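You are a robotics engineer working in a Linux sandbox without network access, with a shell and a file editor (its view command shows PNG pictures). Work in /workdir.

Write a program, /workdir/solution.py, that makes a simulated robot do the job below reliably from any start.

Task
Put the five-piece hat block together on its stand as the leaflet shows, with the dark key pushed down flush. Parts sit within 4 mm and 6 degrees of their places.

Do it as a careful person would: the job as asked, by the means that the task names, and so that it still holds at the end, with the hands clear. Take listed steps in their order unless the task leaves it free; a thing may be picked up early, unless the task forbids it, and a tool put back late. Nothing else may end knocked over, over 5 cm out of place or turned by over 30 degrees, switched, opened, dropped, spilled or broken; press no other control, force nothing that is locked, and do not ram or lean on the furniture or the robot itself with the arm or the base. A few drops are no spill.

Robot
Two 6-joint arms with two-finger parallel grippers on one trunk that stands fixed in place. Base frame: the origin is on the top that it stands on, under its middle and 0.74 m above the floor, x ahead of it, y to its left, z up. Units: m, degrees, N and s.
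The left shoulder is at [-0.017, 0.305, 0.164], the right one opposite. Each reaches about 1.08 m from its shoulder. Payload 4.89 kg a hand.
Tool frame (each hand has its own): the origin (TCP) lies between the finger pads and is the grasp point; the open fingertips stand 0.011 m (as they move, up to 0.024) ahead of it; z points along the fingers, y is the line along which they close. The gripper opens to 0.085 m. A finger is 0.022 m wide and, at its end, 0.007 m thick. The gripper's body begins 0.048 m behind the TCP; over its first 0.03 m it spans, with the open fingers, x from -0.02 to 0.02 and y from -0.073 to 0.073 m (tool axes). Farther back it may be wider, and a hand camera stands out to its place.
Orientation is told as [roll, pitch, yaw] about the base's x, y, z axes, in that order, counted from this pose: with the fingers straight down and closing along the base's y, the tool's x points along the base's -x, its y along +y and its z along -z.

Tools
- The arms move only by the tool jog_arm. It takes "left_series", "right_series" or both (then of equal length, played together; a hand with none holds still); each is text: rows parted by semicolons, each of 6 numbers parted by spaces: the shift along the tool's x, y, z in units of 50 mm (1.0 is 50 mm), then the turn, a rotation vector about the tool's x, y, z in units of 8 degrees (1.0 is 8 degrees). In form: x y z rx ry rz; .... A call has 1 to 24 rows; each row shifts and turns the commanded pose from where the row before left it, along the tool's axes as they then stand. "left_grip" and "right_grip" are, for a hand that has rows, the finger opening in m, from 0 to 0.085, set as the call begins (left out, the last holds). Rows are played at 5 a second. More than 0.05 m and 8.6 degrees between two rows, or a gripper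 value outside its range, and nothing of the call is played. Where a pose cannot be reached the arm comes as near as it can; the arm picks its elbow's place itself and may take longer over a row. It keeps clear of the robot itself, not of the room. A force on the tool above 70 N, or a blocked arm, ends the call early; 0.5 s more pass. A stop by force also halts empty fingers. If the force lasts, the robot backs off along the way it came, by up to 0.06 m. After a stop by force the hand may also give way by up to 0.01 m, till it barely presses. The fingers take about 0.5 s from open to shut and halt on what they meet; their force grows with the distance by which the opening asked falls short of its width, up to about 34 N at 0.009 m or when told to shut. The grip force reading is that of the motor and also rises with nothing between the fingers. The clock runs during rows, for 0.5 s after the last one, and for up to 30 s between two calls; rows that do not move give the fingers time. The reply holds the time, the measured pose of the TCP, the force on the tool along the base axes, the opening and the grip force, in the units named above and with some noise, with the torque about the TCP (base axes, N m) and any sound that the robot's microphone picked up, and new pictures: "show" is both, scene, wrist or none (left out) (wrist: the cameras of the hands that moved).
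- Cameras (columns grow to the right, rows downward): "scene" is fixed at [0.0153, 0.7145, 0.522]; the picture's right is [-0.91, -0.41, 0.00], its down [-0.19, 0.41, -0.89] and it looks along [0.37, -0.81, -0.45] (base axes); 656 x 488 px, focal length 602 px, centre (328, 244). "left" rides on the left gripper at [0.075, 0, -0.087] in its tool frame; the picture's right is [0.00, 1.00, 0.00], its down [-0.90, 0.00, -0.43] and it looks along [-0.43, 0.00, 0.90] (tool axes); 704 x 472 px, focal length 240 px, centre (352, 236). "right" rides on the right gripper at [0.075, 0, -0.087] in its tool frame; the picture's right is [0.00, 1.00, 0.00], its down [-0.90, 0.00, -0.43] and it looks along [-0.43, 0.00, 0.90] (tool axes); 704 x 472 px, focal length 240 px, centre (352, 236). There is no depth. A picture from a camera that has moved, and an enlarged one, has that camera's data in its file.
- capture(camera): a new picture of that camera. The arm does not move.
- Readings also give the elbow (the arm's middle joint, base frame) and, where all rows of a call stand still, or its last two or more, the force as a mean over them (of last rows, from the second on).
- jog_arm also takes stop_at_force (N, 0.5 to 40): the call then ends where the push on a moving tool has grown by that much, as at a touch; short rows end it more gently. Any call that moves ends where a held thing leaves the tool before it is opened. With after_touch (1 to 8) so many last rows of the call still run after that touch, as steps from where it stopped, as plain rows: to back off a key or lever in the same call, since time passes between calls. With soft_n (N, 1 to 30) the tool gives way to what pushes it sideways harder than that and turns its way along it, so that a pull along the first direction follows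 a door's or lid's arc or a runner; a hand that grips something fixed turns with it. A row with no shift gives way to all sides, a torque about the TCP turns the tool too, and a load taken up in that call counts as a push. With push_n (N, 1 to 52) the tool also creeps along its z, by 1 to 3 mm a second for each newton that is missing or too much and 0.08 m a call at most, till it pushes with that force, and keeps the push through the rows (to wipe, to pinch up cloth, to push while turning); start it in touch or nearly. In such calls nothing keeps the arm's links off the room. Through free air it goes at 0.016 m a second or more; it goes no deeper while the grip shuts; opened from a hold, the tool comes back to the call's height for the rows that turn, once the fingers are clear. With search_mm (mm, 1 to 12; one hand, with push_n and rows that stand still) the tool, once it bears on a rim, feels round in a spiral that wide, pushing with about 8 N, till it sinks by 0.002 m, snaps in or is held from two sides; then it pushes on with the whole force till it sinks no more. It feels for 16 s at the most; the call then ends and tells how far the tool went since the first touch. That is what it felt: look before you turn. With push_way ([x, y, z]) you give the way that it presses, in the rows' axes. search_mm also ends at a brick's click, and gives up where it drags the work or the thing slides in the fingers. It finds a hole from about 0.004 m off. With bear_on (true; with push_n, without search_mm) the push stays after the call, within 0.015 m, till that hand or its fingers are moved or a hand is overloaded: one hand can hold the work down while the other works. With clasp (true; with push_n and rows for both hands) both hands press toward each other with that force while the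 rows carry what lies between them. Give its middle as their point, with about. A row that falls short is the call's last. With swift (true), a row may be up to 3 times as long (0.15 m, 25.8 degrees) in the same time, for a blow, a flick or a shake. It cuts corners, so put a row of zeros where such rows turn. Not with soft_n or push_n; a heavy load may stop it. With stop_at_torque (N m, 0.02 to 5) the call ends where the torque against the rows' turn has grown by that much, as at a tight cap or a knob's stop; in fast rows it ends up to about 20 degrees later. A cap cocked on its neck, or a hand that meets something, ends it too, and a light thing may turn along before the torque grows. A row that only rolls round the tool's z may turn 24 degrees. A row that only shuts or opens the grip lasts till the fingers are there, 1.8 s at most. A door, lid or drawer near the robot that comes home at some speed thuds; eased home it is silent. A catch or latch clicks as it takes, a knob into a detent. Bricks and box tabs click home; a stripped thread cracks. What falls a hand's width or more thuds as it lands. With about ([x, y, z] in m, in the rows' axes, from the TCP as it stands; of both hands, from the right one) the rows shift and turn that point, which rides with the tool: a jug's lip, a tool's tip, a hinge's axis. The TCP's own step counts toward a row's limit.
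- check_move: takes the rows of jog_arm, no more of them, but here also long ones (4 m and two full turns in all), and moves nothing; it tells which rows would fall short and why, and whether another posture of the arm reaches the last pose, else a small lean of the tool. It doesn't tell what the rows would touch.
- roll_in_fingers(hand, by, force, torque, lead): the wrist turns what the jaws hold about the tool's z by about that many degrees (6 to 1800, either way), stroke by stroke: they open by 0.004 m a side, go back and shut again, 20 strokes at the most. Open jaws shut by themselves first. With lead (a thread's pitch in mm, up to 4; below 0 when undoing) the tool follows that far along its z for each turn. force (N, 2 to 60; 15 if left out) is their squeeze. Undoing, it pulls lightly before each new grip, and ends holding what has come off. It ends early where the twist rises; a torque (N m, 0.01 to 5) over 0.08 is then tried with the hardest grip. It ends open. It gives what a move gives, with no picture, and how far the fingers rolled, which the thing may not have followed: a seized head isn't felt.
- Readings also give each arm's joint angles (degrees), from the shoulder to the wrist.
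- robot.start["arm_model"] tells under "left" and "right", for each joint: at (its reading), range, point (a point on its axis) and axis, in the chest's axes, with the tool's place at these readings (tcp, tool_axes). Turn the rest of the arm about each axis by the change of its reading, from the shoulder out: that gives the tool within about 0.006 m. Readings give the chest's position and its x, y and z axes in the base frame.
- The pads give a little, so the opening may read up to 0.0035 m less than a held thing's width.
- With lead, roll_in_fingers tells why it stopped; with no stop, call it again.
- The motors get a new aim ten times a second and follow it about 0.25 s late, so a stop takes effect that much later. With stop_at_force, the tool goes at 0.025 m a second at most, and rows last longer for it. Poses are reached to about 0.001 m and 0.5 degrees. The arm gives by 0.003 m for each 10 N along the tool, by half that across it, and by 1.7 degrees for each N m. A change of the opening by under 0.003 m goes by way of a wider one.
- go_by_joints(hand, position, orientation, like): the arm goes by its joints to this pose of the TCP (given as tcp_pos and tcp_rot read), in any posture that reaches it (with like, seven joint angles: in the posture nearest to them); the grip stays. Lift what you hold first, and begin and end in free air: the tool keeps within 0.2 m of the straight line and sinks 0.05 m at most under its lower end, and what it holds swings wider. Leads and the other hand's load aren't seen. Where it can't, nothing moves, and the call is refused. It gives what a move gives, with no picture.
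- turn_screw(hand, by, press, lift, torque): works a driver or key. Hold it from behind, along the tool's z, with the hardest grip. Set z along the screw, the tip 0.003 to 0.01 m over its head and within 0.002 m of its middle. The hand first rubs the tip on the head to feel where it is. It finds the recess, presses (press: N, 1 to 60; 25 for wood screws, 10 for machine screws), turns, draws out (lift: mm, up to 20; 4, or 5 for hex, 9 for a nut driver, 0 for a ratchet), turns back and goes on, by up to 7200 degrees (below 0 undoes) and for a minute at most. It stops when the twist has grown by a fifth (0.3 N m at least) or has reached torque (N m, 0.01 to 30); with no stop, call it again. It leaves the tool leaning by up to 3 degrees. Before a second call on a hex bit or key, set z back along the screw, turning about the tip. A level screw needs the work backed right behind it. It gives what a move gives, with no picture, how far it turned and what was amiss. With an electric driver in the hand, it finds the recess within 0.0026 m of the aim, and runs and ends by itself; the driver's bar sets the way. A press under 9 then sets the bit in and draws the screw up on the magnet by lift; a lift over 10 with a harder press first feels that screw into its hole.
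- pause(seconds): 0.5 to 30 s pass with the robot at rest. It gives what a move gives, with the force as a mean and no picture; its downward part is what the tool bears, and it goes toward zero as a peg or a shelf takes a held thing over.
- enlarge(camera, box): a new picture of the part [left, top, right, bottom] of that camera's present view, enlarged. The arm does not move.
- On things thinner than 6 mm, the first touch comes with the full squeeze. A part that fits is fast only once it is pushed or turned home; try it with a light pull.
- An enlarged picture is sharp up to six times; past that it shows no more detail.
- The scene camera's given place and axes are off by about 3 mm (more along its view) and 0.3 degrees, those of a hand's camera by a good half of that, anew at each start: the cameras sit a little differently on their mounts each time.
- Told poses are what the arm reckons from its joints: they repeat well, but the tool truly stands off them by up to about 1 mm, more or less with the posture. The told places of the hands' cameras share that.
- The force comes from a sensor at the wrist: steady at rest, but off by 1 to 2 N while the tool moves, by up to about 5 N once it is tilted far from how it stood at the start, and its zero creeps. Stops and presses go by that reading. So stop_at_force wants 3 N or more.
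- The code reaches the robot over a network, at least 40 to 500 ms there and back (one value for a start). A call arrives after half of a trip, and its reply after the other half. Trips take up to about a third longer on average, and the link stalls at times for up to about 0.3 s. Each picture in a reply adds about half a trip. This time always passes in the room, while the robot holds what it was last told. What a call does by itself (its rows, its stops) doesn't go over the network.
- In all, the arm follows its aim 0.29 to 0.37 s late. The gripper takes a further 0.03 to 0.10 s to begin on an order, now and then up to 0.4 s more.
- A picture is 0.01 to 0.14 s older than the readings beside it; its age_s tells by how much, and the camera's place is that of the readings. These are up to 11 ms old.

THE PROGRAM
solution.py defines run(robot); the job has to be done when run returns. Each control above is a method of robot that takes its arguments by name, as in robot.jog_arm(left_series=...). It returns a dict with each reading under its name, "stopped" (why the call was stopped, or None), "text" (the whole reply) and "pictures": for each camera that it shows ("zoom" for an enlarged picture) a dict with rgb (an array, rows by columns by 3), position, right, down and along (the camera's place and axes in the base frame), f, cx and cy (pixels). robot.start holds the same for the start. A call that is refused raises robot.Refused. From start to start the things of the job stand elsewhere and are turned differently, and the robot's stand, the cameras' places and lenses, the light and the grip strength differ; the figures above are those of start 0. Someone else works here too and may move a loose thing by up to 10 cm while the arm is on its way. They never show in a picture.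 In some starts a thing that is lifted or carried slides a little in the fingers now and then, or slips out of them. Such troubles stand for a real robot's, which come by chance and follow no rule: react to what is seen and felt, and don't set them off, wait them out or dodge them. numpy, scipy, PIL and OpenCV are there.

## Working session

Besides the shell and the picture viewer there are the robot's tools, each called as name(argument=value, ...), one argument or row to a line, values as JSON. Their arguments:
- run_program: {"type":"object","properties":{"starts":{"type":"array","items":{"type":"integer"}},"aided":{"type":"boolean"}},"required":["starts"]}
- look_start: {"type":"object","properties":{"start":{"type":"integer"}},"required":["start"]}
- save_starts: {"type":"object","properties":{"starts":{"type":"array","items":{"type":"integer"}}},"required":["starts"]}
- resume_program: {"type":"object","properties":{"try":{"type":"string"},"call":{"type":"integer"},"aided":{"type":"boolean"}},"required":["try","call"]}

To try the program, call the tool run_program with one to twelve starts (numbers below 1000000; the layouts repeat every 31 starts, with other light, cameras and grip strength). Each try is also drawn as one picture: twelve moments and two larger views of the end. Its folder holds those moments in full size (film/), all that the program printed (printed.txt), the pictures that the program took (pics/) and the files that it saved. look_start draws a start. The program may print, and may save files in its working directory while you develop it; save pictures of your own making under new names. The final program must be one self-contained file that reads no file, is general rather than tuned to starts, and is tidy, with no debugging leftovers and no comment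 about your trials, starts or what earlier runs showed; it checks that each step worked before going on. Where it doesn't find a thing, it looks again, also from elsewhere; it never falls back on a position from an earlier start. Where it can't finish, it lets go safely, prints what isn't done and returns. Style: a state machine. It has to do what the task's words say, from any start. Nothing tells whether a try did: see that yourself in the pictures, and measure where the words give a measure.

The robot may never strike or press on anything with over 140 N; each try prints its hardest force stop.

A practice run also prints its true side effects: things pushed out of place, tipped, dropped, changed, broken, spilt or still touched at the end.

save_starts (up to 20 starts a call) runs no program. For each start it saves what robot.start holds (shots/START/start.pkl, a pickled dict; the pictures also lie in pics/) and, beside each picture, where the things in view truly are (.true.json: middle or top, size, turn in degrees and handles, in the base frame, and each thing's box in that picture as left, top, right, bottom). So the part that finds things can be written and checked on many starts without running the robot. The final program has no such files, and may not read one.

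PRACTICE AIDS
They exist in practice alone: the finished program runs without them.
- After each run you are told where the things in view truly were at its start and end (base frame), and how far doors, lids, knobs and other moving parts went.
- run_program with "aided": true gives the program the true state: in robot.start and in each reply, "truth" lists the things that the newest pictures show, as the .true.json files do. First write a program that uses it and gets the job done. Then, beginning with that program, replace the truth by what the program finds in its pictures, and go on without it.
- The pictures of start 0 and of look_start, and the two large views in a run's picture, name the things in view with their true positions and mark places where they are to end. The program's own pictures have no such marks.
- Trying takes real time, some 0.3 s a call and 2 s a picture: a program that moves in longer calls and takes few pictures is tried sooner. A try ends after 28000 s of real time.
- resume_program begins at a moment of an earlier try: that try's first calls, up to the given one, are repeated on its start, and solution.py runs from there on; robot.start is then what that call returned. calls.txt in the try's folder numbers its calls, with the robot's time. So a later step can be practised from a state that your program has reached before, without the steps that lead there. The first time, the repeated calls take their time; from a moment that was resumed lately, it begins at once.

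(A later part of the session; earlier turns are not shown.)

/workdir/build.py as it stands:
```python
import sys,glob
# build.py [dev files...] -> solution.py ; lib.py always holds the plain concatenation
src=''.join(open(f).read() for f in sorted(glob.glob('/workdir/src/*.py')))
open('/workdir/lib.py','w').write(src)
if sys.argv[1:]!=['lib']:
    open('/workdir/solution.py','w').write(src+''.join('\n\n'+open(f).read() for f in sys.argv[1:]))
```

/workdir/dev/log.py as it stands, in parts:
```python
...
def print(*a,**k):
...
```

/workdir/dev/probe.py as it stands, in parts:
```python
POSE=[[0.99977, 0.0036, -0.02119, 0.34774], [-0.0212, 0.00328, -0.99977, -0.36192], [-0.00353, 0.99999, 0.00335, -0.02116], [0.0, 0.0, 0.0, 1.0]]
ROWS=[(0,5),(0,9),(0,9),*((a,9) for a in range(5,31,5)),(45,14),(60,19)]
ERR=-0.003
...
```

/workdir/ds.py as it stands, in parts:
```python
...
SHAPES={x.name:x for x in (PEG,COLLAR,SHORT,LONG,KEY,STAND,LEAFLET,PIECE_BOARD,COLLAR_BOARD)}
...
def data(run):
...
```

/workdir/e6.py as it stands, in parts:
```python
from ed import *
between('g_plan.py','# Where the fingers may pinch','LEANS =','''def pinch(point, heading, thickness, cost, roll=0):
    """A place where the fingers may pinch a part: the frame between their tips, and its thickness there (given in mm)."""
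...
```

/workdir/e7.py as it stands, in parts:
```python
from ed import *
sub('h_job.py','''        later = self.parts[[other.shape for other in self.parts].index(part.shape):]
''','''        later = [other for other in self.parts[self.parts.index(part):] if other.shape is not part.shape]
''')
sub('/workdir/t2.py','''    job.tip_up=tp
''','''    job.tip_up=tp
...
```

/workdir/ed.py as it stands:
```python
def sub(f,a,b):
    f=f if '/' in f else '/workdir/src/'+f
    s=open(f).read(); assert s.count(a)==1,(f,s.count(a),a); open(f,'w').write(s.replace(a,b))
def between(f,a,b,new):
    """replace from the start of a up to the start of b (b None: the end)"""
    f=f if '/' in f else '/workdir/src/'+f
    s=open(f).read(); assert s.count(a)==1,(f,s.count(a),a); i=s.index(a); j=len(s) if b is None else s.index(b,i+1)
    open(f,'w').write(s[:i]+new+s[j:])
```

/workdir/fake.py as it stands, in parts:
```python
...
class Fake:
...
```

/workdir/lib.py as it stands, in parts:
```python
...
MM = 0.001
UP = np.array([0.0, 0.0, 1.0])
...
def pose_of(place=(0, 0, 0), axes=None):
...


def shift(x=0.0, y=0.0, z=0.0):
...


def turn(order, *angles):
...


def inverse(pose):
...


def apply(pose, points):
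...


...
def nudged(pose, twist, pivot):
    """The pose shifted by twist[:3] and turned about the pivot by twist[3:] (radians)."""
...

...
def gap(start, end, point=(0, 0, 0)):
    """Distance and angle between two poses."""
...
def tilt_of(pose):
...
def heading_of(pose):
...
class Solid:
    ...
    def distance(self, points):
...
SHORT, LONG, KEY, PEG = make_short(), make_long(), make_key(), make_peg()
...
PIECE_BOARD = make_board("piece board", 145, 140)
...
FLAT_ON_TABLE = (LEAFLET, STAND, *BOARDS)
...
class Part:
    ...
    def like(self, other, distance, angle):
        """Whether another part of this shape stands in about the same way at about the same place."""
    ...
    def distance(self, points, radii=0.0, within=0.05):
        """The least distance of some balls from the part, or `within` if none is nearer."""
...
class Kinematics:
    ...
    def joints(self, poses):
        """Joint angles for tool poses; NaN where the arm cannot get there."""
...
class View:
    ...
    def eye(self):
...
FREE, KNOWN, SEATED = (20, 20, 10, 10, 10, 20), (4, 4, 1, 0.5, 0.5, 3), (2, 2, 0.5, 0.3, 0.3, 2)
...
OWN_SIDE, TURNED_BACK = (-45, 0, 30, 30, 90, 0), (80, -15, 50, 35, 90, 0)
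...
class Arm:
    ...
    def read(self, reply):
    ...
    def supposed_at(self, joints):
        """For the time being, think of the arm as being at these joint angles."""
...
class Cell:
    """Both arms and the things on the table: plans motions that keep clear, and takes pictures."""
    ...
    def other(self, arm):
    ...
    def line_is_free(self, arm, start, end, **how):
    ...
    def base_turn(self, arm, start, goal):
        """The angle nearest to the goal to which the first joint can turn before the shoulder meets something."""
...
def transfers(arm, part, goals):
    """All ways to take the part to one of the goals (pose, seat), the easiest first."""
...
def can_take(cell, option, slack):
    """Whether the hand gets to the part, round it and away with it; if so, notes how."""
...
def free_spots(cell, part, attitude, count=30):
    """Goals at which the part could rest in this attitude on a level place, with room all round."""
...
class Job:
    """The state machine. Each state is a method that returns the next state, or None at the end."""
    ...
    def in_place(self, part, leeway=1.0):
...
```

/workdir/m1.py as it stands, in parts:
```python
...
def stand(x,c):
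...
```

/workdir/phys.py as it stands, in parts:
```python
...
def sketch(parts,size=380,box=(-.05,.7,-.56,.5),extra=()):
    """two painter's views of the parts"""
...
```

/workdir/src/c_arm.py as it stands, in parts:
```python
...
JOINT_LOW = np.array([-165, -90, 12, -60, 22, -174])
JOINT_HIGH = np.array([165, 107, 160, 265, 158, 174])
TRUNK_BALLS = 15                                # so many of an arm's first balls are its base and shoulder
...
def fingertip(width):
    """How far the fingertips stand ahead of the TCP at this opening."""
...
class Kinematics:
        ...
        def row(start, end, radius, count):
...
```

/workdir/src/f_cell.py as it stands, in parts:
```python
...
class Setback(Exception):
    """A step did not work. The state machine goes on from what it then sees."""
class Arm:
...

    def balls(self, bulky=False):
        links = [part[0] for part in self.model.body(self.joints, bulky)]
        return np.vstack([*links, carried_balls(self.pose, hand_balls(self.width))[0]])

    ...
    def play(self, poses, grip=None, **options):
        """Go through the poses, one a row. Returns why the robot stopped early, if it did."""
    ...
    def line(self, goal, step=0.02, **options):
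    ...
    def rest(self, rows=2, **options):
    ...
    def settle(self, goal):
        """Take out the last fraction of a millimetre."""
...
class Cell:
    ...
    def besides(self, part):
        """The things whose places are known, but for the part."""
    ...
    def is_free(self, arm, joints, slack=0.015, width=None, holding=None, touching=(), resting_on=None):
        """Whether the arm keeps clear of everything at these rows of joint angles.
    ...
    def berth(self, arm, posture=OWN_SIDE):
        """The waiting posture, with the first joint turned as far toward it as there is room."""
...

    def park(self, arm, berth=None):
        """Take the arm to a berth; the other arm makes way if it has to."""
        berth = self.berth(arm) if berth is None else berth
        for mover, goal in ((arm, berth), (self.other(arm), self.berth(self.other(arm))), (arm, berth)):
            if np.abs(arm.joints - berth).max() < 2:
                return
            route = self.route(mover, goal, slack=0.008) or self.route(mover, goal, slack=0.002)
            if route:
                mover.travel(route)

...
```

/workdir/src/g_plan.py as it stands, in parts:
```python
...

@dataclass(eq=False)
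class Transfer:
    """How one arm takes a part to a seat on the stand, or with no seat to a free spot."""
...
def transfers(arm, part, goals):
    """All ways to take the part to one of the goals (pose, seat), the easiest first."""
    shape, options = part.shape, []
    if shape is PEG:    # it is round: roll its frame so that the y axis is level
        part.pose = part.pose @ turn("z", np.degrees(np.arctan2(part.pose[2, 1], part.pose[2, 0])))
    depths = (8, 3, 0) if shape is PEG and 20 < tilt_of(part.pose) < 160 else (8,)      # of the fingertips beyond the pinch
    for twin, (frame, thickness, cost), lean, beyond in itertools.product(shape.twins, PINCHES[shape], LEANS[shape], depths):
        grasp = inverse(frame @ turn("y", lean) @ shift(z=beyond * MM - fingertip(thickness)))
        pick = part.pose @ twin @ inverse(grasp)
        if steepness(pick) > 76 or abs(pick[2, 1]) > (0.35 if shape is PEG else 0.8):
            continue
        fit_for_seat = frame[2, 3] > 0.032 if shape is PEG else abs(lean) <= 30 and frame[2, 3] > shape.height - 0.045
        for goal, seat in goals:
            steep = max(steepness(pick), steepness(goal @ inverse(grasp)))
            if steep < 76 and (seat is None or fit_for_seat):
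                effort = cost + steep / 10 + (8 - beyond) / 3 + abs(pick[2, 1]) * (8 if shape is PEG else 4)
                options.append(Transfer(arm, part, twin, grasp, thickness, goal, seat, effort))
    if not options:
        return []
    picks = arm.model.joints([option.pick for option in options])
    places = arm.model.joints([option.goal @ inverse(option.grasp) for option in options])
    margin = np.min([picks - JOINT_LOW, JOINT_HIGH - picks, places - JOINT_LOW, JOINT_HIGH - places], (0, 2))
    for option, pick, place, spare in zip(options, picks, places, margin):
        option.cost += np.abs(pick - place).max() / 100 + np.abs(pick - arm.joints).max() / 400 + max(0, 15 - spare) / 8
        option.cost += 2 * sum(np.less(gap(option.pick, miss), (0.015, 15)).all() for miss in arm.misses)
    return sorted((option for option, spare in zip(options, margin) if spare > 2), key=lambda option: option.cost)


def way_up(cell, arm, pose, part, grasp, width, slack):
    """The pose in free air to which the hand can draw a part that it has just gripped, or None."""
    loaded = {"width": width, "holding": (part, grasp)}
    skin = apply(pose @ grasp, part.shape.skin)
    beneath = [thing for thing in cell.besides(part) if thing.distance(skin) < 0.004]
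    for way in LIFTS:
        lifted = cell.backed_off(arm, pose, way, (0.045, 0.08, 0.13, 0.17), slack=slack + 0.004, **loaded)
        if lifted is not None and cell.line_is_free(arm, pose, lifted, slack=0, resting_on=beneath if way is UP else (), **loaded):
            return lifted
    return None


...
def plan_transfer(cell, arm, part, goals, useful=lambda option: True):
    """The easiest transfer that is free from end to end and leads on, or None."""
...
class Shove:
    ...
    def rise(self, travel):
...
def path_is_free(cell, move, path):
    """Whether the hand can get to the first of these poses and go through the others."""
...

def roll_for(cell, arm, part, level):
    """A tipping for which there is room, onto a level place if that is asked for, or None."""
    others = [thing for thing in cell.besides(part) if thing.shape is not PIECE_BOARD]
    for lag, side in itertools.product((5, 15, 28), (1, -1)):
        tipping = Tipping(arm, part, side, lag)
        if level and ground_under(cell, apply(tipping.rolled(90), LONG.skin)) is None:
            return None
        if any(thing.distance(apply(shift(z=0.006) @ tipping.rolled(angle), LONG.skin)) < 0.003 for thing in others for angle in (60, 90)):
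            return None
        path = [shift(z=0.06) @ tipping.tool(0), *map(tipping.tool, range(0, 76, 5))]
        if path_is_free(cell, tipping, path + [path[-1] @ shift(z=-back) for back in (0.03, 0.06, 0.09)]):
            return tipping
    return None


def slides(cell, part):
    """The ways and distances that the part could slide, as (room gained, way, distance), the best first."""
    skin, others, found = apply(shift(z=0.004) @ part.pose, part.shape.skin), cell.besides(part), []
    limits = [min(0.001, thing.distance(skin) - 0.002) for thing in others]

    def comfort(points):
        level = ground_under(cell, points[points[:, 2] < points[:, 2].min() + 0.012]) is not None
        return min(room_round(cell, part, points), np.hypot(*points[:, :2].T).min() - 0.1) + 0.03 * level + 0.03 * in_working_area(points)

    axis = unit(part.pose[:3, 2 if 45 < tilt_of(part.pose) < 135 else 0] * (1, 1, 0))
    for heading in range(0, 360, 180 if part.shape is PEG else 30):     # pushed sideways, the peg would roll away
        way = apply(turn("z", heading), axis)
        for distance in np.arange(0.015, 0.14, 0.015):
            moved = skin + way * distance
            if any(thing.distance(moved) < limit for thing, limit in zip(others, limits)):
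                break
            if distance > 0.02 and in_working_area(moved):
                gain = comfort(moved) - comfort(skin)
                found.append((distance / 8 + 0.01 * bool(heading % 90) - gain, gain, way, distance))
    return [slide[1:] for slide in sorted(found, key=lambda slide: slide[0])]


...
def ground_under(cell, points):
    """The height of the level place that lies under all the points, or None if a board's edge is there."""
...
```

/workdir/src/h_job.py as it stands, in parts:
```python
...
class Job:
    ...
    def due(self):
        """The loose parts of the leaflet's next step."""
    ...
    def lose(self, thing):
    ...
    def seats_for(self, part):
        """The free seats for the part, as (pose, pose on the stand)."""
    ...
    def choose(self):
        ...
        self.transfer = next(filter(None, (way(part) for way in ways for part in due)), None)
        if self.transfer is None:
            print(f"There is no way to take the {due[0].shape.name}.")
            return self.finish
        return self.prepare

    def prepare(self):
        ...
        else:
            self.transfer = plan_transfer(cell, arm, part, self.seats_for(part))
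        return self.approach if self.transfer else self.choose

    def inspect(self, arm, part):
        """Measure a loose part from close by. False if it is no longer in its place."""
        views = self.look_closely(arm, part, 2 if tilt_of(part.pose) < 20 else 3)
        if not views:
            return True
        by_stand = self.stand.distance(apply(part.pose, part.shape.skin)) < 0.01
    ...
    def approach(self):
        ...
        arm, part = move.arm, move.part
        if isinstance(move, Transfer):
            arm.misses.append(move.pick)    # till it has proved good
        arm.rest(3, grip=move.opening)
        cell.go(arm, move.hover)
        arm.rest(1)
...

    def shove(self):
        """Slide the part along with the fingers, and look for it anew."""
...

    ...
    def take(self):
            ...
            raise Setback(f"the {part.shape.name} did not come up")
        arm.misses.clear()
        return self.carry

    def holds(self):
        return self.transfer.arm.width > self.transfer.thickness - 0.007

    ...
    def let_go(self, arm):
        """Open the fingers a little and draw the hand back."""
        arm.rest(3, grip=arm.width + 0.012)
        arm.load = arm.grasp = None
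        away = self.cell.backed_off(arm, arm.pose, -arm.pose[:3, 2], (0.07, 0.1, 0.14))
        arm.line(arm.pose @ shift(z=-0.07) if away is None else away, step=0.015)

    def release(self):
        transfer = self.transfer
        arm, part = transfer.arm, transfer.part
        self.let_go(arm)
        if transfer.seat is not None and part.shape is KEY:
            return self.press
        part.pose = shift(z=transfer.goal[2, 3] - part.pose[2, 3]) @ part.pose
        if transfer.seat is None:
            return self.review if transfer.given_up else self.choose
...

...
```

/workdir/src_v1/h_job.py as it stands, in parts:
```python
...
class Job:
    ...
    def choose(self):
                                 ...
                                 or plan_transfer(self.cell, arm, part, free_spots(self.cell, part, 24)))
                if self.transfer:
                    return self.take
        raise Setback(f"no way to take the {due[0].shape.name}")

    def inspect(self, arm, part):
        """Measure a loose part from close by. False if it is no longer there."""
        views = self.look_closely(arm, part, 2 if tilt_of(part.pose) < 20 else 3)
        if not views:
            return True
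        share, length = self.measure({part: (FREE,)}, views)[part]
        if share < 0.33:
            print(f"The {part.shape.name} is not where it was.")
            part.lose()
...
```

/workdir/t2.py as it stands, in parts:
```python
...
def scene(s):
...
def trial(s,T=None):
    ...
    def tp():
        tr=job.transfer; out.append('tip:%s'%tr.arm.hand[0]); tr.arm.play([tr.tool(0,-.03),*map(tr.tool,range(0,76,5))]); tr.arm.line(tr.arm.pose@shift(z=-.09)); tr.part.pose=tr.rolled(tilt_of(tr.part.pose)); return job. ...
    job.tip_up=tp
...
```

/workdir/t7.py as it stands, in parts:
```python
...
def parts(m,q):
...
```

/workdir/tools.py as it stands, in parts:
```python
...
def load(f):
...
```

resume_program(
  try="024_start99",
  call=340,
  aided=true,
)

```text
start 99: the program ran to its end; ended at 591 s after 9 calls; force stops 0; side effects: none; picture: runs/029_start99/film.png
truly, at the start (base frame, m): hat block stand middle [0.295, 0.11, 0.015], turned -90.0 degrees; oval block collar middle [0.281, 0.376, 0.02], turned -86.0 degrees; brass block peg middle [0.281, 0.376, 0.032], turned -86.0 degrees; long block piece middle [0.174, -0.206, 0.063], turned 168.0 degrees; short block piece middle [0.482, -0.239, 0.055], turned -98.0 degrees; long block piece middle [0.346, -0.416, 0.029], turned -175.0 degrees; short block piece middle [0.301, -0.196, 0.063], turned 152.0 degrees; dark block key middle [0.106, -0.02, 0.055], turned 151.0 degrees; hat block leaflet middle [0.558, 0.083, 0.133], turned -90.0 degrees; block piece board middle [0.3, -0.185, 0.004], turned -90.0 degrees
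truly, at the end (base frame, m): hat block stand middle [0.295, 0.11, 0.015], turned -90.0 degrees; oval block collar middle [0.294, 0.11, 0.036], turned -91.0 degrees; short block piece middle [0.232, 0.11, 0.085], turned 90.0 degrees; long block piece middle [0.347, -0.359, 0.055], turned 90.0 degrees; short block piece middle [0.358, 0.111, 0.085], turned -90.0 degrees; dark block key middle [0.106, -0.02, 0.055], turned 151.0 degrees; block piece board middle [0.3, -0.185, 0.004], turned -90.0 degrees; hat block leaflet middle [0.558, 0.083, 0.133], turned -90.0 degrees
touch 0.0011348802186953294 F [-0.2  0.7  1.5] tcp [ 348.2 -362.5   79.7] w 0.036 [([0.346, -0.416, 0.029], 90)]
None [-0.5 -0.4  0.4] F [1.1 2.6 1.7] tcp [ 348.4 -317.7   45.6] w 0.036 [([0.346, -0.38, 0.062], 23)]
back F [ 0.6  1.  -0.1] tcp [ 348.3 -311.    63.6] w 0.036 [([0.347, -0.359, 0.055], 0)]
away F [ 0.1  0.5 -0.5] tcp [ 348.9 -286.7  130.1] w 0.036 [([0.347, -0.359, 0.055], 0)]
```

```bash
cd /workdir && sed -i 's/^ERR=.*/ERR=-0.003/' dev/probe.py && python3 build.py dev/probe.py
```

```text
(no output)
```

resume_program(
  try="024_start99",
  call=340,
  aided=true,
)

```text
start 99: the program ran to its end; ended at 591 s after 9 calls; force stops 0; side effects: none; picture: runs/030_start99/film.png
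truly, at the start (base frame, m): hat block stand middle [0.295, 0.11, 0.015], turned -90.0 degrees; oval block collar middle [0.281, 0.376, 0.02], turned -86.0 degrees; brass block peg middle [0.281, 0.376, 0.032], turned -86.0 degrees; long block piece middle [0.174, -0.206, 0.063], turned 168.0 degrees; short block piece middle [0.482, -0.239, 0.055], turned -98.0 degrees; long block piece middle [0.346, -0.416, 0.029], turned -175.0 degrees; short block piece middle [0.301, -0.196, 0.063], turned 152.0 degrees; dark block key middle [0.106, -0.02, 0.055], turned 151.0 degrees; hat block leaflet middle [0.558, 0.083, 0.133], turned -90.0 degrees; block piece board middle [0.3, -0.185, 0.004], turned -90.0 degrees
truly, at the end (base frame, m): hat block stand middle [0.295, 0.11, 0.015], turned -90.0 degrees; oval block collar middle [0.294, 0.11, 0.036], turned -91.0 degrees; short block piece middle [0.232, 0.11, 0.085], turned 90.0 degrees; long block piece middle [0.349, -0.429, 0.029], turned -115.0 degrees; short block piece middle [0.358, 0.111, 0.085], turned -90.0 degrees; dark block key middle [0.106, -0.02, 0.055], turned 151.0 degrees; block piece board middle [0.3, -0.185, 0.004], turned -90.0 degrees; hat block leaflet middle [0.558, 0.083, 0.133], turned -90.0 degrees
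touch 0.0011152335972953204 F [-0.5  1.3  0.9] tcp [ 348.2 -356.5   79.7] w 0.036 [([0.346, -0.416, 0.029], 90)]
None [ 0.7 -0.2  0. ] F [0.9 2.1 0.3] tcp [ 349.7 -314.5   40. ] w 0.036 [([0.349, -0.429, 0.029], 90)]
back F [0.1 2.  0.2] tcp [ 349.3 -307.3   58.8] w 0.036 [([0.349, -0.429, 0.029], 90)]
away F [ 0.3  0.9 -0.2] tcp [ 350.3 -283.1  124.6] w 0.036 [([0.349, -0.429, 0.029], 90)]
```

```bash
cd /workdir && sed -i 's/^ERR=.*/ERR=0.006/; s/(45,14),(60,19)\]/(45,14),(60,19),(66,20)]/' dev/probe.py && python3 build.py dev/probe.py
```

```text
(no output)
```

resume_program(
  try="024_start99",
  call=340,
  aided=true,
)

```text
start 99: the program ran to its end; ended at 591 s after 9 calls; force stops 0; side effects: none; picture: runs/031_start99/film.png
truly, at the start (base frame, m): hat block stand middle [0.295, 0.11, 0.015], turned -90.0 degrees; oval block collar middle [0.281, 0.376, 0.02], turned -86.0 degrees; brass block peg middle [0.281, 0.376, 0.032], turned -86.0 degrees; long block piece middle [0.174, -0.206, 0.063], turned 168.0 degrees; short block piece middle [0.482, -0.239, 0.055], turned -98.0 degrees; long block piece middle [0.346, -0.416, 0.029], turned -175.0 degrees; short block piece middle [0.301, -0.196, 0.063], turned 152.0 degrees; dark block key middle [0.106, -0.02, 0.055], turned 151.0 degrees; hat block leaflet middle [0.558, 0.083, 0.133], turned -90.0 degrees; block piece board middle [0.3, -0.185, 0.004], turned -90.0 degrees
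truly, at the end (base frame, m): hat block stand middle [0.295, 0.11, 0.015], turned -90.0 degrees; oval block collar middle [0.294, 0.11, 0.036], turned -91.0 degrees; short block piece middle [0.232, 0.11, 0.085], turned 90.0 degrees; long block piece middle [0.347, -0.359, 0.055], turned 89.0 degrees; short block piece middle [0.358, 0.111, 0.085], turned -90.0 degrees; dark block key middle [0.106, -0.02, 0.055], turned 151.0 degrees; block piece board middle [0.3, -0.185, 0.004], turned -90.0 degrees; hat block leaflet middle [0.558, 0.083, 0.133], turned -90.0 degrees
touch 0.0011453595293953271 F [-0.6  1.   1.1] tcp [ 348.2 -365.7   79.7] w 0.036 [([0.346, -0.416, 0.029], 90)]
None [0.3 0.3 0.5] F [1.  2.1 0. ] tcp [ 349.2 -315.8   44.3] w 0.036 [([0.347, -0.368, 0.059], 10)]
back F [0.3 2.  0.4] tcp [ 349.  -308.1   62.4] w 0.036 [([0.347, -0.359, 0.055], 0)]
away F [0.6 0.9 0. ] tcp [ 349.2 -280.8  127. ] w 0.036 [([0.347, -0.359, 0.055], 0)]
```

```bash
cd /workdir && sed -i 's/^ERR=.*/ERR=-0.001/' dev/probe.py && python3 build.py dev/probe.py
```

```text
(no output)
```

resume_program(
  try="024_start99",
  call=340,
  aided=true,
)

```text
start 99: the program ran to its end; ended at 591 s after 9 calls; force stops 0; side effects: none; picture: runs/032_start99/film.png
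truly, at the start (base frame, m): hat block stand middle [0.295, 0.11, 0.015], turned -90.0 degrees; oval block collar middle [0.281, 0.376, 0.02], turned -86.0 degrees; brass block peg middle [0.281, 0.376, 0.032], turned -86.0 degrees; long block piece middle [0.174, -0.206, 0.063], turned 168.0 degrees; short block piece middle [0.482, -0.239, 0.055], turned -98.0 degrees; long block piece middle [0.346, -0.416, 0.029], turned -175.0 degrees; short block piece middle [0.301, -0.196, 0.063], turned 152.0 degrees; dark block key middle [0.106, -0.02, 0.055], turned 151.0 degrees; hat block leaflet middle [0.558, 0.083, 0.133], turned -90.0 degrees; block piece board middle [0.3, -0.185, 0.004], turned -90.0 degrees
truly, at the end (base frame, m): hat block stand middle [0.295, 0.11, 0.015], turned -90.0 degrees; oval block collar middle [0.294, 0.11, 0.036], turned -91.0 degrees; short block piece middle [0.232, 0.11, 0.085], turned 90.0 degrees; long block piece middle [0.346, -0.357, 0.055], turned 90.0 degrees; short block piece middle [0.358, 0.111, 0.085], turned -90.0 degrees; dark block key middle [0.106, -0.02, 0.055], turned 151.0 degrees; block piece board middle [0.3, -0.185, 0.004], turned -90.0 degrees; hat block leaflet middle [0.558, 0.083, 0.133], turned -90.0 degrees
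touch 0.0011217504710953187 F [-0.1  1.   0.8] tcp [ 348.3 -358.6   79.7] w 0.036 [([0.346, -0.416, 0.029], 90)]
None [0.2 0.3 0.1] F [1.1 2.4 0.2] tcp [ 349.2 -312.9   37.5] w 0.036 [([0.346, -0.373, 0.061], 18)]
back F [0.6 1.7 0.2] tcp [ 349.  -305.3   56.1] w 0.036 [([0.346, -0.357, 0.055], 0)]
away F [0.7 1.  0.4] tcp [ 349.2 -277.9  120.7] w 0.036 [([0.346, -0.357, 0.055], 0)]
```

```bash
cd /workdir && python3 - <<'EOF'
from ed import *
sub('c_arm.py','JOINT_HIGH = np.array([165, 107, 160, 265, 158, 174])','JOINT_HIGH = np.array([165, 107, 158.5, 265, 158, 174])')
# tipping
between('g_plan.py','@dataclass(eq=False)\nclass Tipping:','@dataclass(eq=False)\nclass Shove:','''# The stroke that stands a piece up, as (angle, depth in mm) for each row. The depth loads the arm
# like a spring. Past 30 degrees the piece skids on the table, and the hand has to follow briskly.
STROKE = [(0, 5), (0, 9), *((angle, 9) for angle in range(0, 31, 5)), (45, 14), (60, 19), (66, 20)]


@dataclass(eq=False)
class Tipping:
    """How one arm stands up a long piece that lies on its side, which is too wide to be gripped.

    The fingertips press on its upper side, close to its foot, and roll it over the edge below.
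    """
    arm: Arm
    part: Part
    side: int                   # which way round the hand is
    lag: float                  # how far the hand leans toward the crown at first
    opening: float = 0.036
    hover: np.ndarray = None
    berth: np.ndarray = None

    @property
    def sense(self):
        """1 if the piece lies on its flat side, -1 if on its round one."""
        return np.sign(self.part.pose[2, 1])

    @property
    def upright(self):
        return pose_of(0.024 * self.part.pose[:3, 2]) @ self.rolled(90)

    def rolled(self, angle):
        edge = shift(y=0.051 - 0.029 * self.sense)
        return self.part.pose @ edge @ turn("x", -self.sense * angle) @ inverse(edge)

    def tool(self, angle, depth=0.0):
        """The tool's pose when the piece has rolled so far, with the fingertips so deep in its side."""
        x, z = self.side * UP, np.array([0, -self.sense, 0])
        spot = shift(y=0.050 + (0.028 - depth) * self.sense, z=0.0095)
        corner = shift(x=0.011 * self.side, z=fingertip(self.opening))
        attitude = turn("x", self.sense * (self.lag + 0.58 * angle)) @ pose_of(axes=np.stack([x, np.cross(z, x), z], 1))
        return self.rolled(angle) @ spot @ attitude @ inverse(corner)

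    def stroke(self, touch=0.0):
        return [self.tool(angle, touch + depth * MM) for angle, depth in STROKE]


''')
between('g_plan.py','def roll_for(','def slides(','''def roll_for(cell, arm, part, level):
    """A tipping for which there is room, onto a level place if that is asked for, or None."""
    others = [thing for thing in cell.besides(part) if thing.shape is not PIECE_BOARD]
    for lag, side in itertools.product((5, 15, 28), (1, -1)):
        tipping = Tipping(arm, part, side, lag)
        if level and ground_under(cell, apply(tipping.upright, LONG.skin)) is None:
            return None
        swept = np.vstack([apply(shift(z=0.006) @ pose, LONG.skin) for pose in (tipping.rolled(60), tipping.upright)])
        if any(thing.distance(swept) < 0.003 for thing in others):
            return None
        path = [shift(z=0.06) @ tipping.tool(0), *tipping.stroke()]
        if path_is_free(cell, tipping, path + [path[-1] @ shift(z=-back) for back in (0.03, 0.06, 0.09)]):
            return tipping
    return None


''')
sub('g_plan.py','''        option.cost += 2 * sum(np.less(gap(option.pick, miss), (0.015, 15)).all() for miss in arm.misses)
    return sorted((option for option, spare in zip(options, margin) if spare > 2), key=lambda option: option.cost)
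''','''        option.cost += 2 * arm.misses_near(option.pick)
    options = [option for option, spare in zip(options, margin) if spare > 2 and arm.misses_near(option.pick) < 2]
    return sorted(options, key=lambda option: option.cost)
''')
sub('f_cell.py','''    def balls(self, bulky=False):
''','''    def misses_near(self, pose):
        return sum(np.less(gap(pose, miss), (0.015, 15)).all() for miss in self.misses)

    def balls(self, bulky=False):
''')
sub('f_cell.py','''        berth = self.berth(arm) if berth is None else berth
        for mover''','''        berth = self.berth(arm) if berth is None else berth
        self.work_free(arm)
        for mover''')
sub('f_cell.py','''    def park(self, arm, berth=None):
''','''    def work_free(self, arm):
        """Ease an arm that is too close to something for any route to the nearest free posture."""
        if not self.is_free(arm, arm.joints, slack=0.002):
            nearby = arm.joints + self.random.normal(size=(400, 6)) * np.linspace(0.5, 8, 400)[:, None]
            goal = next((joints for joints in nearby if self.is_free(arm, joints, slack=0.008)), None)
            if goal is not None:
                arm.line(arm.model.tool(goal)[0], step=0.005, stop_at_force=6)

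    def park(self, arm, berth=None):
''')
sub('h_job.py','''        if isinstance(move, Transfer):
            arm.misses.append(move.pick)    # till it has proved good
        arm.rest(3, grip=move.opening)
''','''        arm.rest(3, grip=move.opening)
''')
sub('h_job.py','''        arm.misses.clear()
''','')
sub('h_job.py','''        if self.transfer is None:
            print(f"There is no way to take the {due[0].shape.name}.")
            return self.finish
        return self.prepare
''','''        if self.transfer:
            return self.prepare
        if any(arm.misses for arm in self.cell.arms):   # with no other way left, they get another chance
            self.forget_misses()
            return self.choose
        print(f"There is no way to take the {due[0].shape.name}.")
        return self.finish

    def forget_misses(self):
        for arm in self.cell.arms:
            arm.misses.clear()
''')
sub('h_job.py','''            self.transfer = plan_transfer(cell, arm, part, self.seats_for(part))
        return self.approach if self.transfer else self.choose
''','''            self.transfer = plan_transfer(cell, arm, part, self.seats_for(part))
        if isinstance(move, Transfer):
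            arm.misses.append((self.transfer or move).pick)     # till it has proved good
        if self.transfer:
            return self.approach
        cell.park(arm)
        return self.choose
''')
between('h_job.py','    def shove(self):','    def holds(self):','''    def back_out(self, why):
        """Take the empty hand back the way it came. Returns the setback to raise."""
        move = self.transfer
        move.arm.rest(3, grip=move.opening)
        move.arm.line(move.hover, step=0.012)
        return Setback(why)

    def shove(self):
        """Slide the part along with the fingers, and look for it anew."""
        shove = self.transfer
        arm, part = shove.arm, shove.part
        if arm.line(shove.tool(-0.012), step=0.006, stop_at_force=6):
            raise self.back_out(f"the fingers did not get to the {part.shape.name}")
        arm.line(shove.tool(shove.distance), step=0.004, stop_at_force=12)
        travel = max(0, (arm.pose - shove.touch)[:3, 3] @ shove.way)
        arm.play(shove.rise(max(travel - 0.02, -0.012)))
        part.pose = pose_of(shove.way * travel) @ part.pose
        part.lose()
        return self.review

    def tip_up(self):
        """Roll a long piece onto its foot, and look for it anew."""
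        tipping = self.transfer
        arm, part = tipping.arm, tipping.part
        stopped = arm.line(tipping.tool(0, -0.008), step=0.006, stop_at_force=6)
        if stopped or not arm.line(tipping.tool(0, 0.006), step=0.002, stop_at_force=4):
            raise self.back_out("the fingers did not find the long piece's side")
        arm.play(tipping.stroke(touch=(arm.pose - tipping.tool(0))[:3, 3] @ part.pose[:3, 1] * -tipping.sense))
        arm.line(arm.pose @ shift(z=-0.02), step=0.002)
        arm.line(arm.pose @ shift(z=-0.07))
        part.pose = tipping.upright
        part.lose()
        return self.find

    def take(self):
        """Grip the part and lift it."""
        transfer = self.transfer
        arm, part = transfer.arm, transfer.part
        pick = transfer.pick
        stopped = arm.line(pick, step=0.006, stop_at_force=6)
        if stopped and gap(arm.pose, pick)[0] > 0.005:
            raise self.back_out(f"the fingers did not get to the {part.shape.name}")
        arm.settle(arm.pose @ shift(z=-0.002) if stopped else pick)
        arm.rest(1, grip=transfer.thickness + 0.004)
        arm.rest(3, grip=0)
        if not -0.005 < arm.width - transfer.thickness < 0.004:
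            raise self.back_out(f"the fingers did not get hold of the {part.shape.name}")
        part.pose, part.seat = part.pose @ transfer.twin, None
        transfer.origin = part.pose
        arm.load, arm.grasp = part, inverse(arm.pose) @ pick @ transfer.grasp
        if arm.line(pose_of(transfer.lifted[:3, 3], arm.pose[:3, :3]), step=0.012):
            raise Setback(f"the {part.shape.name} did not come up")
        return self.carry

''')
sub('h_job.py','''        self.let_go(arm)
        if transfer.seat is not None and part.shape is KEY:
''','''        self.let_go(arm)
        if not transfer.given_up:
            self.forget_misses()
        if transfer.seat is not None and part.shape is KEY:
''')
sub('h_job.py','''            arm.load = arm.grasp = None
            self.lose(part)
            self.let_go(arm)
''','''            arm.load = arm.grasp = None
            self.lose(part)
            self.forget_misses()
            self.let_go(arm)
''')
sub('/workdir/t2.py',"tr.arm.play([tr.tool(0,-.03),*map(tr.tool,range(0,76,5))]); tr.arm.line(tr.arm.pose@shift(z=-.09)); tr.part.pose=tr.rolled(tilt_of(tr.part.pose))","tr.arm.play([tr.tool(0,-.03),*tr.stroke()]); tr.arm.line(tr.arm.pose@shift(z=-.09)); tr.part.pose=tr.upright")
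EOF
python3 build.py lib
cat > t18.py <<'EOF'
# rebuild the scene of a run at its last confirm and run the offline state machine
from t2 import *
def scene_of(run,k=None):
    F=data(run)[1]; f=[f for f in F if not f['parts']][-1] if k is None else F[k]
    T=[Part(SHAPES[n],P) for n,P in f['others']]+[Part(SHAPES[n],b) for n,a,b,fr in f['parts']]
    return [p for p in T if p.pose is not None]
if __name__=='__main__':
    import phys
    T=scene_of(sys.argv[1]); 
    for p in T: print(p.shape.name,(p.centre*1000).round(),round(heading_of(p.pose)),round(tilt_of(p.pose)))
    cv2.imwrite('v/m.png',phys.sketch(T,size=900))
    for p in scene(4): print(p.shape.name,(p.centre*1000).round(),round(heading_of(p.pose)),round(tilt_of(p.pose)))
EOF
python3 t18.py 024_start97
```

```text
leaflet [529.  11. 133.] 0 0
stand [293.  10.  15.] 0 0
long piece [ 399. -258.   65.] -173 1
long piece [ 366. -419.   65.] 138 0
piece board [ 299. -285.    4.] 0 0
collar board [283. 285.   4.] -3 0
collar [293.  10.  36.] 0 0
short piece [229.  11.  85.] 180 0
short piece [  12. -219.   54.] -99 0
key [ 195. -325.   61.] 157 0
peg [293.  10.  30.] -60 0
stand [295.  10.  15.] 0 0
collar [252. 316.  20.] 83 0
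peg [178. 170.  32.] 64 1
long piece [ 365. -419.   63.] 138 1
short piece [  92. -115.   56.] 135 1
long piece [ 399. -259.   63.] -173 1
short piece [  12. -217.   56.] -99 1
key [ 195. -323.   63.] 157 0
leaflet [533.  10. 133.] 0 0
piece board [ 300. -285.    4.] 0 0
collar board [282. 282.   4.] -3 0
```

View /workdir/runs/024_start97/film.png

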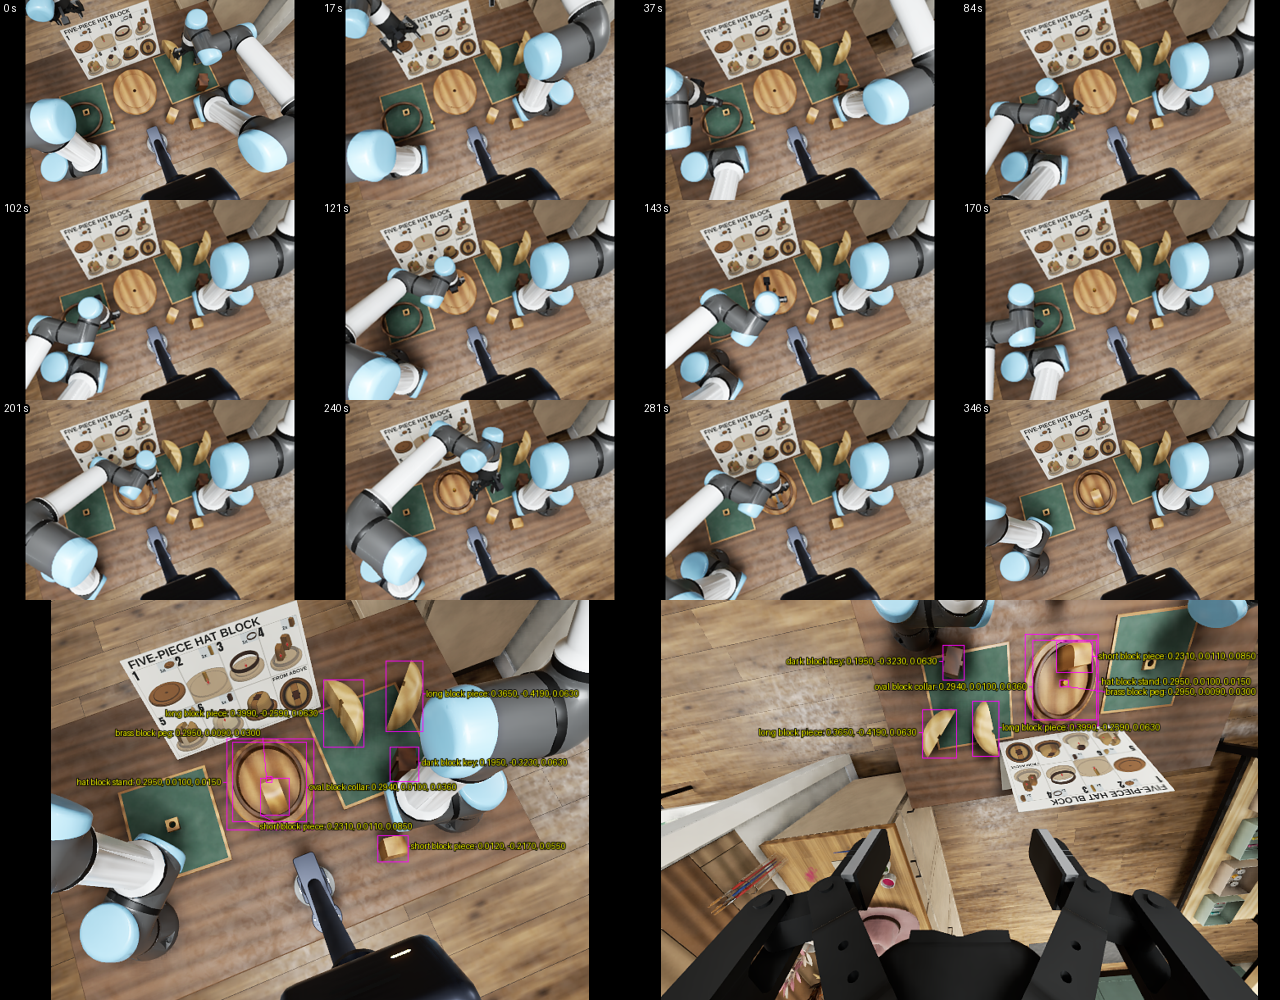

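```bash
cd /workdir && cat > t19.py <<'EOF'
from t18 import *
import collections
def job_of(run,layout):
    robot=fake.Fake(layout); C=pickle.load(open(f'runs/{run}/calls.pkl','rb')); r=[c[2] for c in C if isinstance(c[2],dict) and 'left_tcp_pos' in c[2]][-1]
    job=Job(robot); robot.job=job; T=scene_of(run)
    for th in job.cell.things:
        m=[p for p in T if p.shape is th.shape]
        if m: th.pose=m[0].pose; T.remove(m[0])
    for a in job.cell.arms:
        a.read(r); robot.T[a.hand]=a.pose
    robot.r.update({k:v for k,v in r.items() if k!='pictures'})
    job.cell.ceiling=0
    for p in job.parts:
        if job.in_place(p): p.seat=inverse(job.stand.pose)@p.pose
    return job
if __name__=='__main__':
    job=job_of('024_start97',4); cell=job.cell; L,R=cell.arms; print(L.joints,R.joints)
    print('range',cell.base_turn(R,R.joints[0],-60),cell.base_turn(R,R.joints[0],80),[cell.berth(R,p) for p in (OWN_SIDE,TURNED_BACK)])
    key=job.parts[-1]; short=job.due[0]
    import inspect
    why=collections.Counter()
    def tracer(f,e,a):
        if f.f_code.co_name!='is_free': return None
        def local(f,e,a):
            if e=='return' and not a:
                t=f.f_locals.get('thing'); line=open('lib.py').read().split('\n')[f.f_lineno-2].strip()[:70]
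                why[(f.f_back.f_code.co_name,line,t.shape.name if t and 'thing' in line or 'nearest' in line else '')]+=1
            return local
        return local
    for part in (key,short):
      goals=free_spots(cell,part,np.eye(4))
      for arm in cell.arms:
        with arm.supposed_at(cell.berth(arm)), cell.other(arm).supposed_at(cell.berth(cell.other(arm))):
            O=list({id(o.grasp):o for o in transfers(arm,part,goals)}.values()); why.clear()
            sys.settrace(tracer); ok=[o for o in O if can_take(cell,o,0.003)]; sys.settrace(None)
            print(part.shape.name,arm.hand,len(O),len(ok))
            for k,v in why.most_common(9): print('   ',v,k)
EOF
python3 t19.py
```

```text
[-45.2  -0.2  30.3  30.   89.8  -0.1] [-8.9  0.  30.1 30.1 90.   0.2]
range -11.848076923076924 -8.9 [array([-8.9,  0. , 30. , 30. , 90. ,  0. ]), array([ -8.9, -15. ,  50. ,  35. ,  90. ,   0. ])]
key left 188 0
    108 ('can_take', 'if ball_gap(np.concatenate([upper, outer], 1).reshape(-1, 4), MAST) < ', '')
    66 ('backed_off', 'if not arm.model.allows(joints).all():', '')
    56 ('backed_off', 'if ball_gap(ends, fixed) < spare + 0.005 or (part and ball_gap(skin, f', '')
    50 ('backed_off', 'if ball_gap(np.concatenate([upper, outer], 1).reshape(-1, 4), MAST) < ', '')
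    32 ('line_is_free', 'if resting_on is not None and thing not in resting_on and thing.distan', 'piece board')
    24 ('can_take', 'if nearest < 0.006 and nearest < self.shoulder_gap(arm, thing):', 'short piece')
    20 ('can_take', 'if ball_gap(ends, fixed) < spare + 0.005 or (part and ball_gap(skin, f', '')
    10 ('can_take', 'if thing not in touching and thing.distance(ends[:, :3], ends[:, 3], s', 'long piece')
    8 ('can_take', 'if not arm.model.allows(joints).all():', '')
key right 86 0
    28 ('can_take', 'if nearest < 0.006 and nearest < self.shoulder_gap(arm, thing):', 'short piece')
    24 ('can_take', 'if nearest < 0.006 and nearest < self.shoulder_gap(arm, thing):', 'key')
    10 ('can_take', 'if thing not in touching and thing.distance(ends[:, :3], ends[:, 3], s', 'long piece')
    2 ('backed_off', 'if thing not in touching and thing.distance(ends[:, :3], ends[:, 3], s', 'long piece')
    2 ('line_is_free', 'if thing not in touching and thing.distance(ends[:, :3], ends[:, 3], s', 'long piece')
    2 ('can_take', 'if lowest_of(ends) < self.ceiling + slack or lowest_of(outer) < self.c', '')
short piece left 110 0
    88 ('can_take', 'if ball_gap(np.concatenate([upper, outer], 1).reshape(-1, 4), MAST) < ', '')
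    5 ('can_take', 'if lowest_of(ends) < self.ceiling + slack or lowest_of(outer) < self.c', '')
    4 ('can_take', 'if nearest < 0.006 and nearest < self.shoulder_gap(arm, thing):', 'short piece')
    4 ('can_take', 'if ball_gap(ends, fixed) < spare + 0.005 or (part and ball_gap(skin, f', '')
    4 ('can_take', 'if nearest < 0.006 and nearest < self.shoulder_gap(arm, thing):', 'key')
    4 ('can_take', 'if not arm.model.allows(joints).all():', '')
    1 ('can_take', 'if nearest < 0.006 and nearest < self.shoulder_gap(arm, thing):', 'long piece')
short piece right 68 0
    13 ('can_take', 'if nearest < 0.006 and nearest < self.shoulder_gap(arm, thing):', 'short piece')
    12 ('line_is_free', 'front = np.concatenate([hand, load], 1)', '')
    11 ('can_take', 'front = np.concatenate([hand, load], 1)', '')
    4 ('backed_off', 'front = np.concatenate([hand, load], 1)', '')
    4 ('can_take', 'if ball_gap(np.concatenate([upper, outer], 1).reshape(-1, 4), MAST) < ', '')
    1 ('can_take', 'if lowest_of(ends) < self.ceiling + slack or lowest_of(outer) < self.c', '')
    1 ('can_take', 'if nearest < 0.006 and nearest < self.shoulder_gap(arm, thing):', 'long piece')
```

```bash
cd /workdir && python3 - <<'EOF'
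from ed import *
sub('g_plan.py','''        if lifted is not None and cell.line_is_free(arm, pose, lifted, slack=0, resting_on=beneath if way is UP else (), **loaded):
            return lifted
''','''        start, resting_on = (pose, beneath) if way is UP else (shift(z=0.003) @ pose, ())
        if lifted is not None and cell.line_is_free(arm, start, lifted, slack=0, resting_on=resting_on, **loaded):
            return lifted
''')
EOF
python3 build.py lib; python3 t19.py | grep -v "^  "
cat > t20.py <<'EOF'
# offline state machine with measurement noise
from t2 import *
import t2
def noisy(p,rng,mm,deg):
    tw=np.r_[rng.normal(size=3)*mm*MM,np.radians(rng.normal(size=3)*deg*(.5,.5,1))]
    if p.shape in FLAT_ON_TABLE: tw[2:5]=0; tw[5]*=.4
    return nudged(p.pose,tw,p.centre)
def one(s,seed):
    rng=np.random.default_rng(seed*100+s); T=scene(s); true={}
    for p in T:
        t=p.pose; p.pose=noisy(p,rng,1.6,1.0); true[p.pose.tobytes()]=t
    def fit(freedom,*a,**k):
        for p in freedom:
            if freedom[p][0] is FREE:
                c=[t for t in true.values() if p.like(Part(p.shape,t),0.012,180) and gap(t,p.pose,p.shape.centre)[0]<0.012]
                if c and p.shape is not PEG: p.pose=c[0]
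                p.pose=noisy(p,rng,0.9,0.4)
        return {p:(0.8,1.0) for p in freedom}
    lib.fit=fit
    init=Cell.__init__
    def ini(self,robot): init(self,robot); self.random=np.random.default_rng(seed)
    Cell.__init__=ini
    print('seed',seed,end=' '); trial(s,T); Cell.__init__=init
if __name__=='__main__':
    for seed in eval(sys.argv[1]):
        for s in eval(sys.argv[2]): one(s,seed)
EOF
(python3 t20.py "[1,2,3,4]" "[4]" > /tmp/a.txt 2>&1 & python3 t20.py "[5,6,7,8]" "[4]" > /tmp/b.txt 2>&1; wait); cat /tmp/a.txt /tmp/b.txt
```

```text
[-45.2  -0.2  30.3  30.   89.8  -0.1] [-8.9  0.  30.1 30.1 90.   0.2]
range -11.848076923076924 -8.9 [array([-8.9,  0. , 30. , 30. , 90. ,  0. ]), array([ -8.9, -15. ,  50. ,  35. ,  90. ,   0. ])]
key left 188 4
key right 86 0
short piece left 110 0
short piece right 68 0
seed 1 4 peg:l2 col:l2 sho:l0 key:l*7 sho:l1 lon:r1 lon:r2 key:r1 56s 289 calls
seed 2 4 peg:l2 col:l2 sho:l0 key:l*6 sho:l1 lon:r1 lon:r2 key:r1 56s 286 calls
seed 3 4 peg:l2 col:l2 sho:l0 key:l*7 sho:l1 lon:r1 lon:r2 key:r1 49s 275 calls
seed 4 4 peg:l2 col:l2 sho:l0 key:l*8 sho:l1 lon:r1 lon:r2 key:r1 48s 296 calls
seed 5 4 peg:l2 col:l2 sho:l0 key:l*7 sho:l1 lon:r1 lon:r2 key:r1 52s 291 calls
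seed 6 4 peg:l1 col:l2 sho:l0 key:l*7 sho:l1 lon:r1 lon:r2 key:r1 51s 290 calls
seed 7 4 peg:l2 col:l2 sho:l0 key:l*8 sho:l1 lon:r1 lon:r2 key:r1 57s 296 calls
seed 8 4 peg:l2 col:l2 sho:l1 key:l*7 sho:l1 lon:r1 lon:r2 key:r1 60s 285 calls
```

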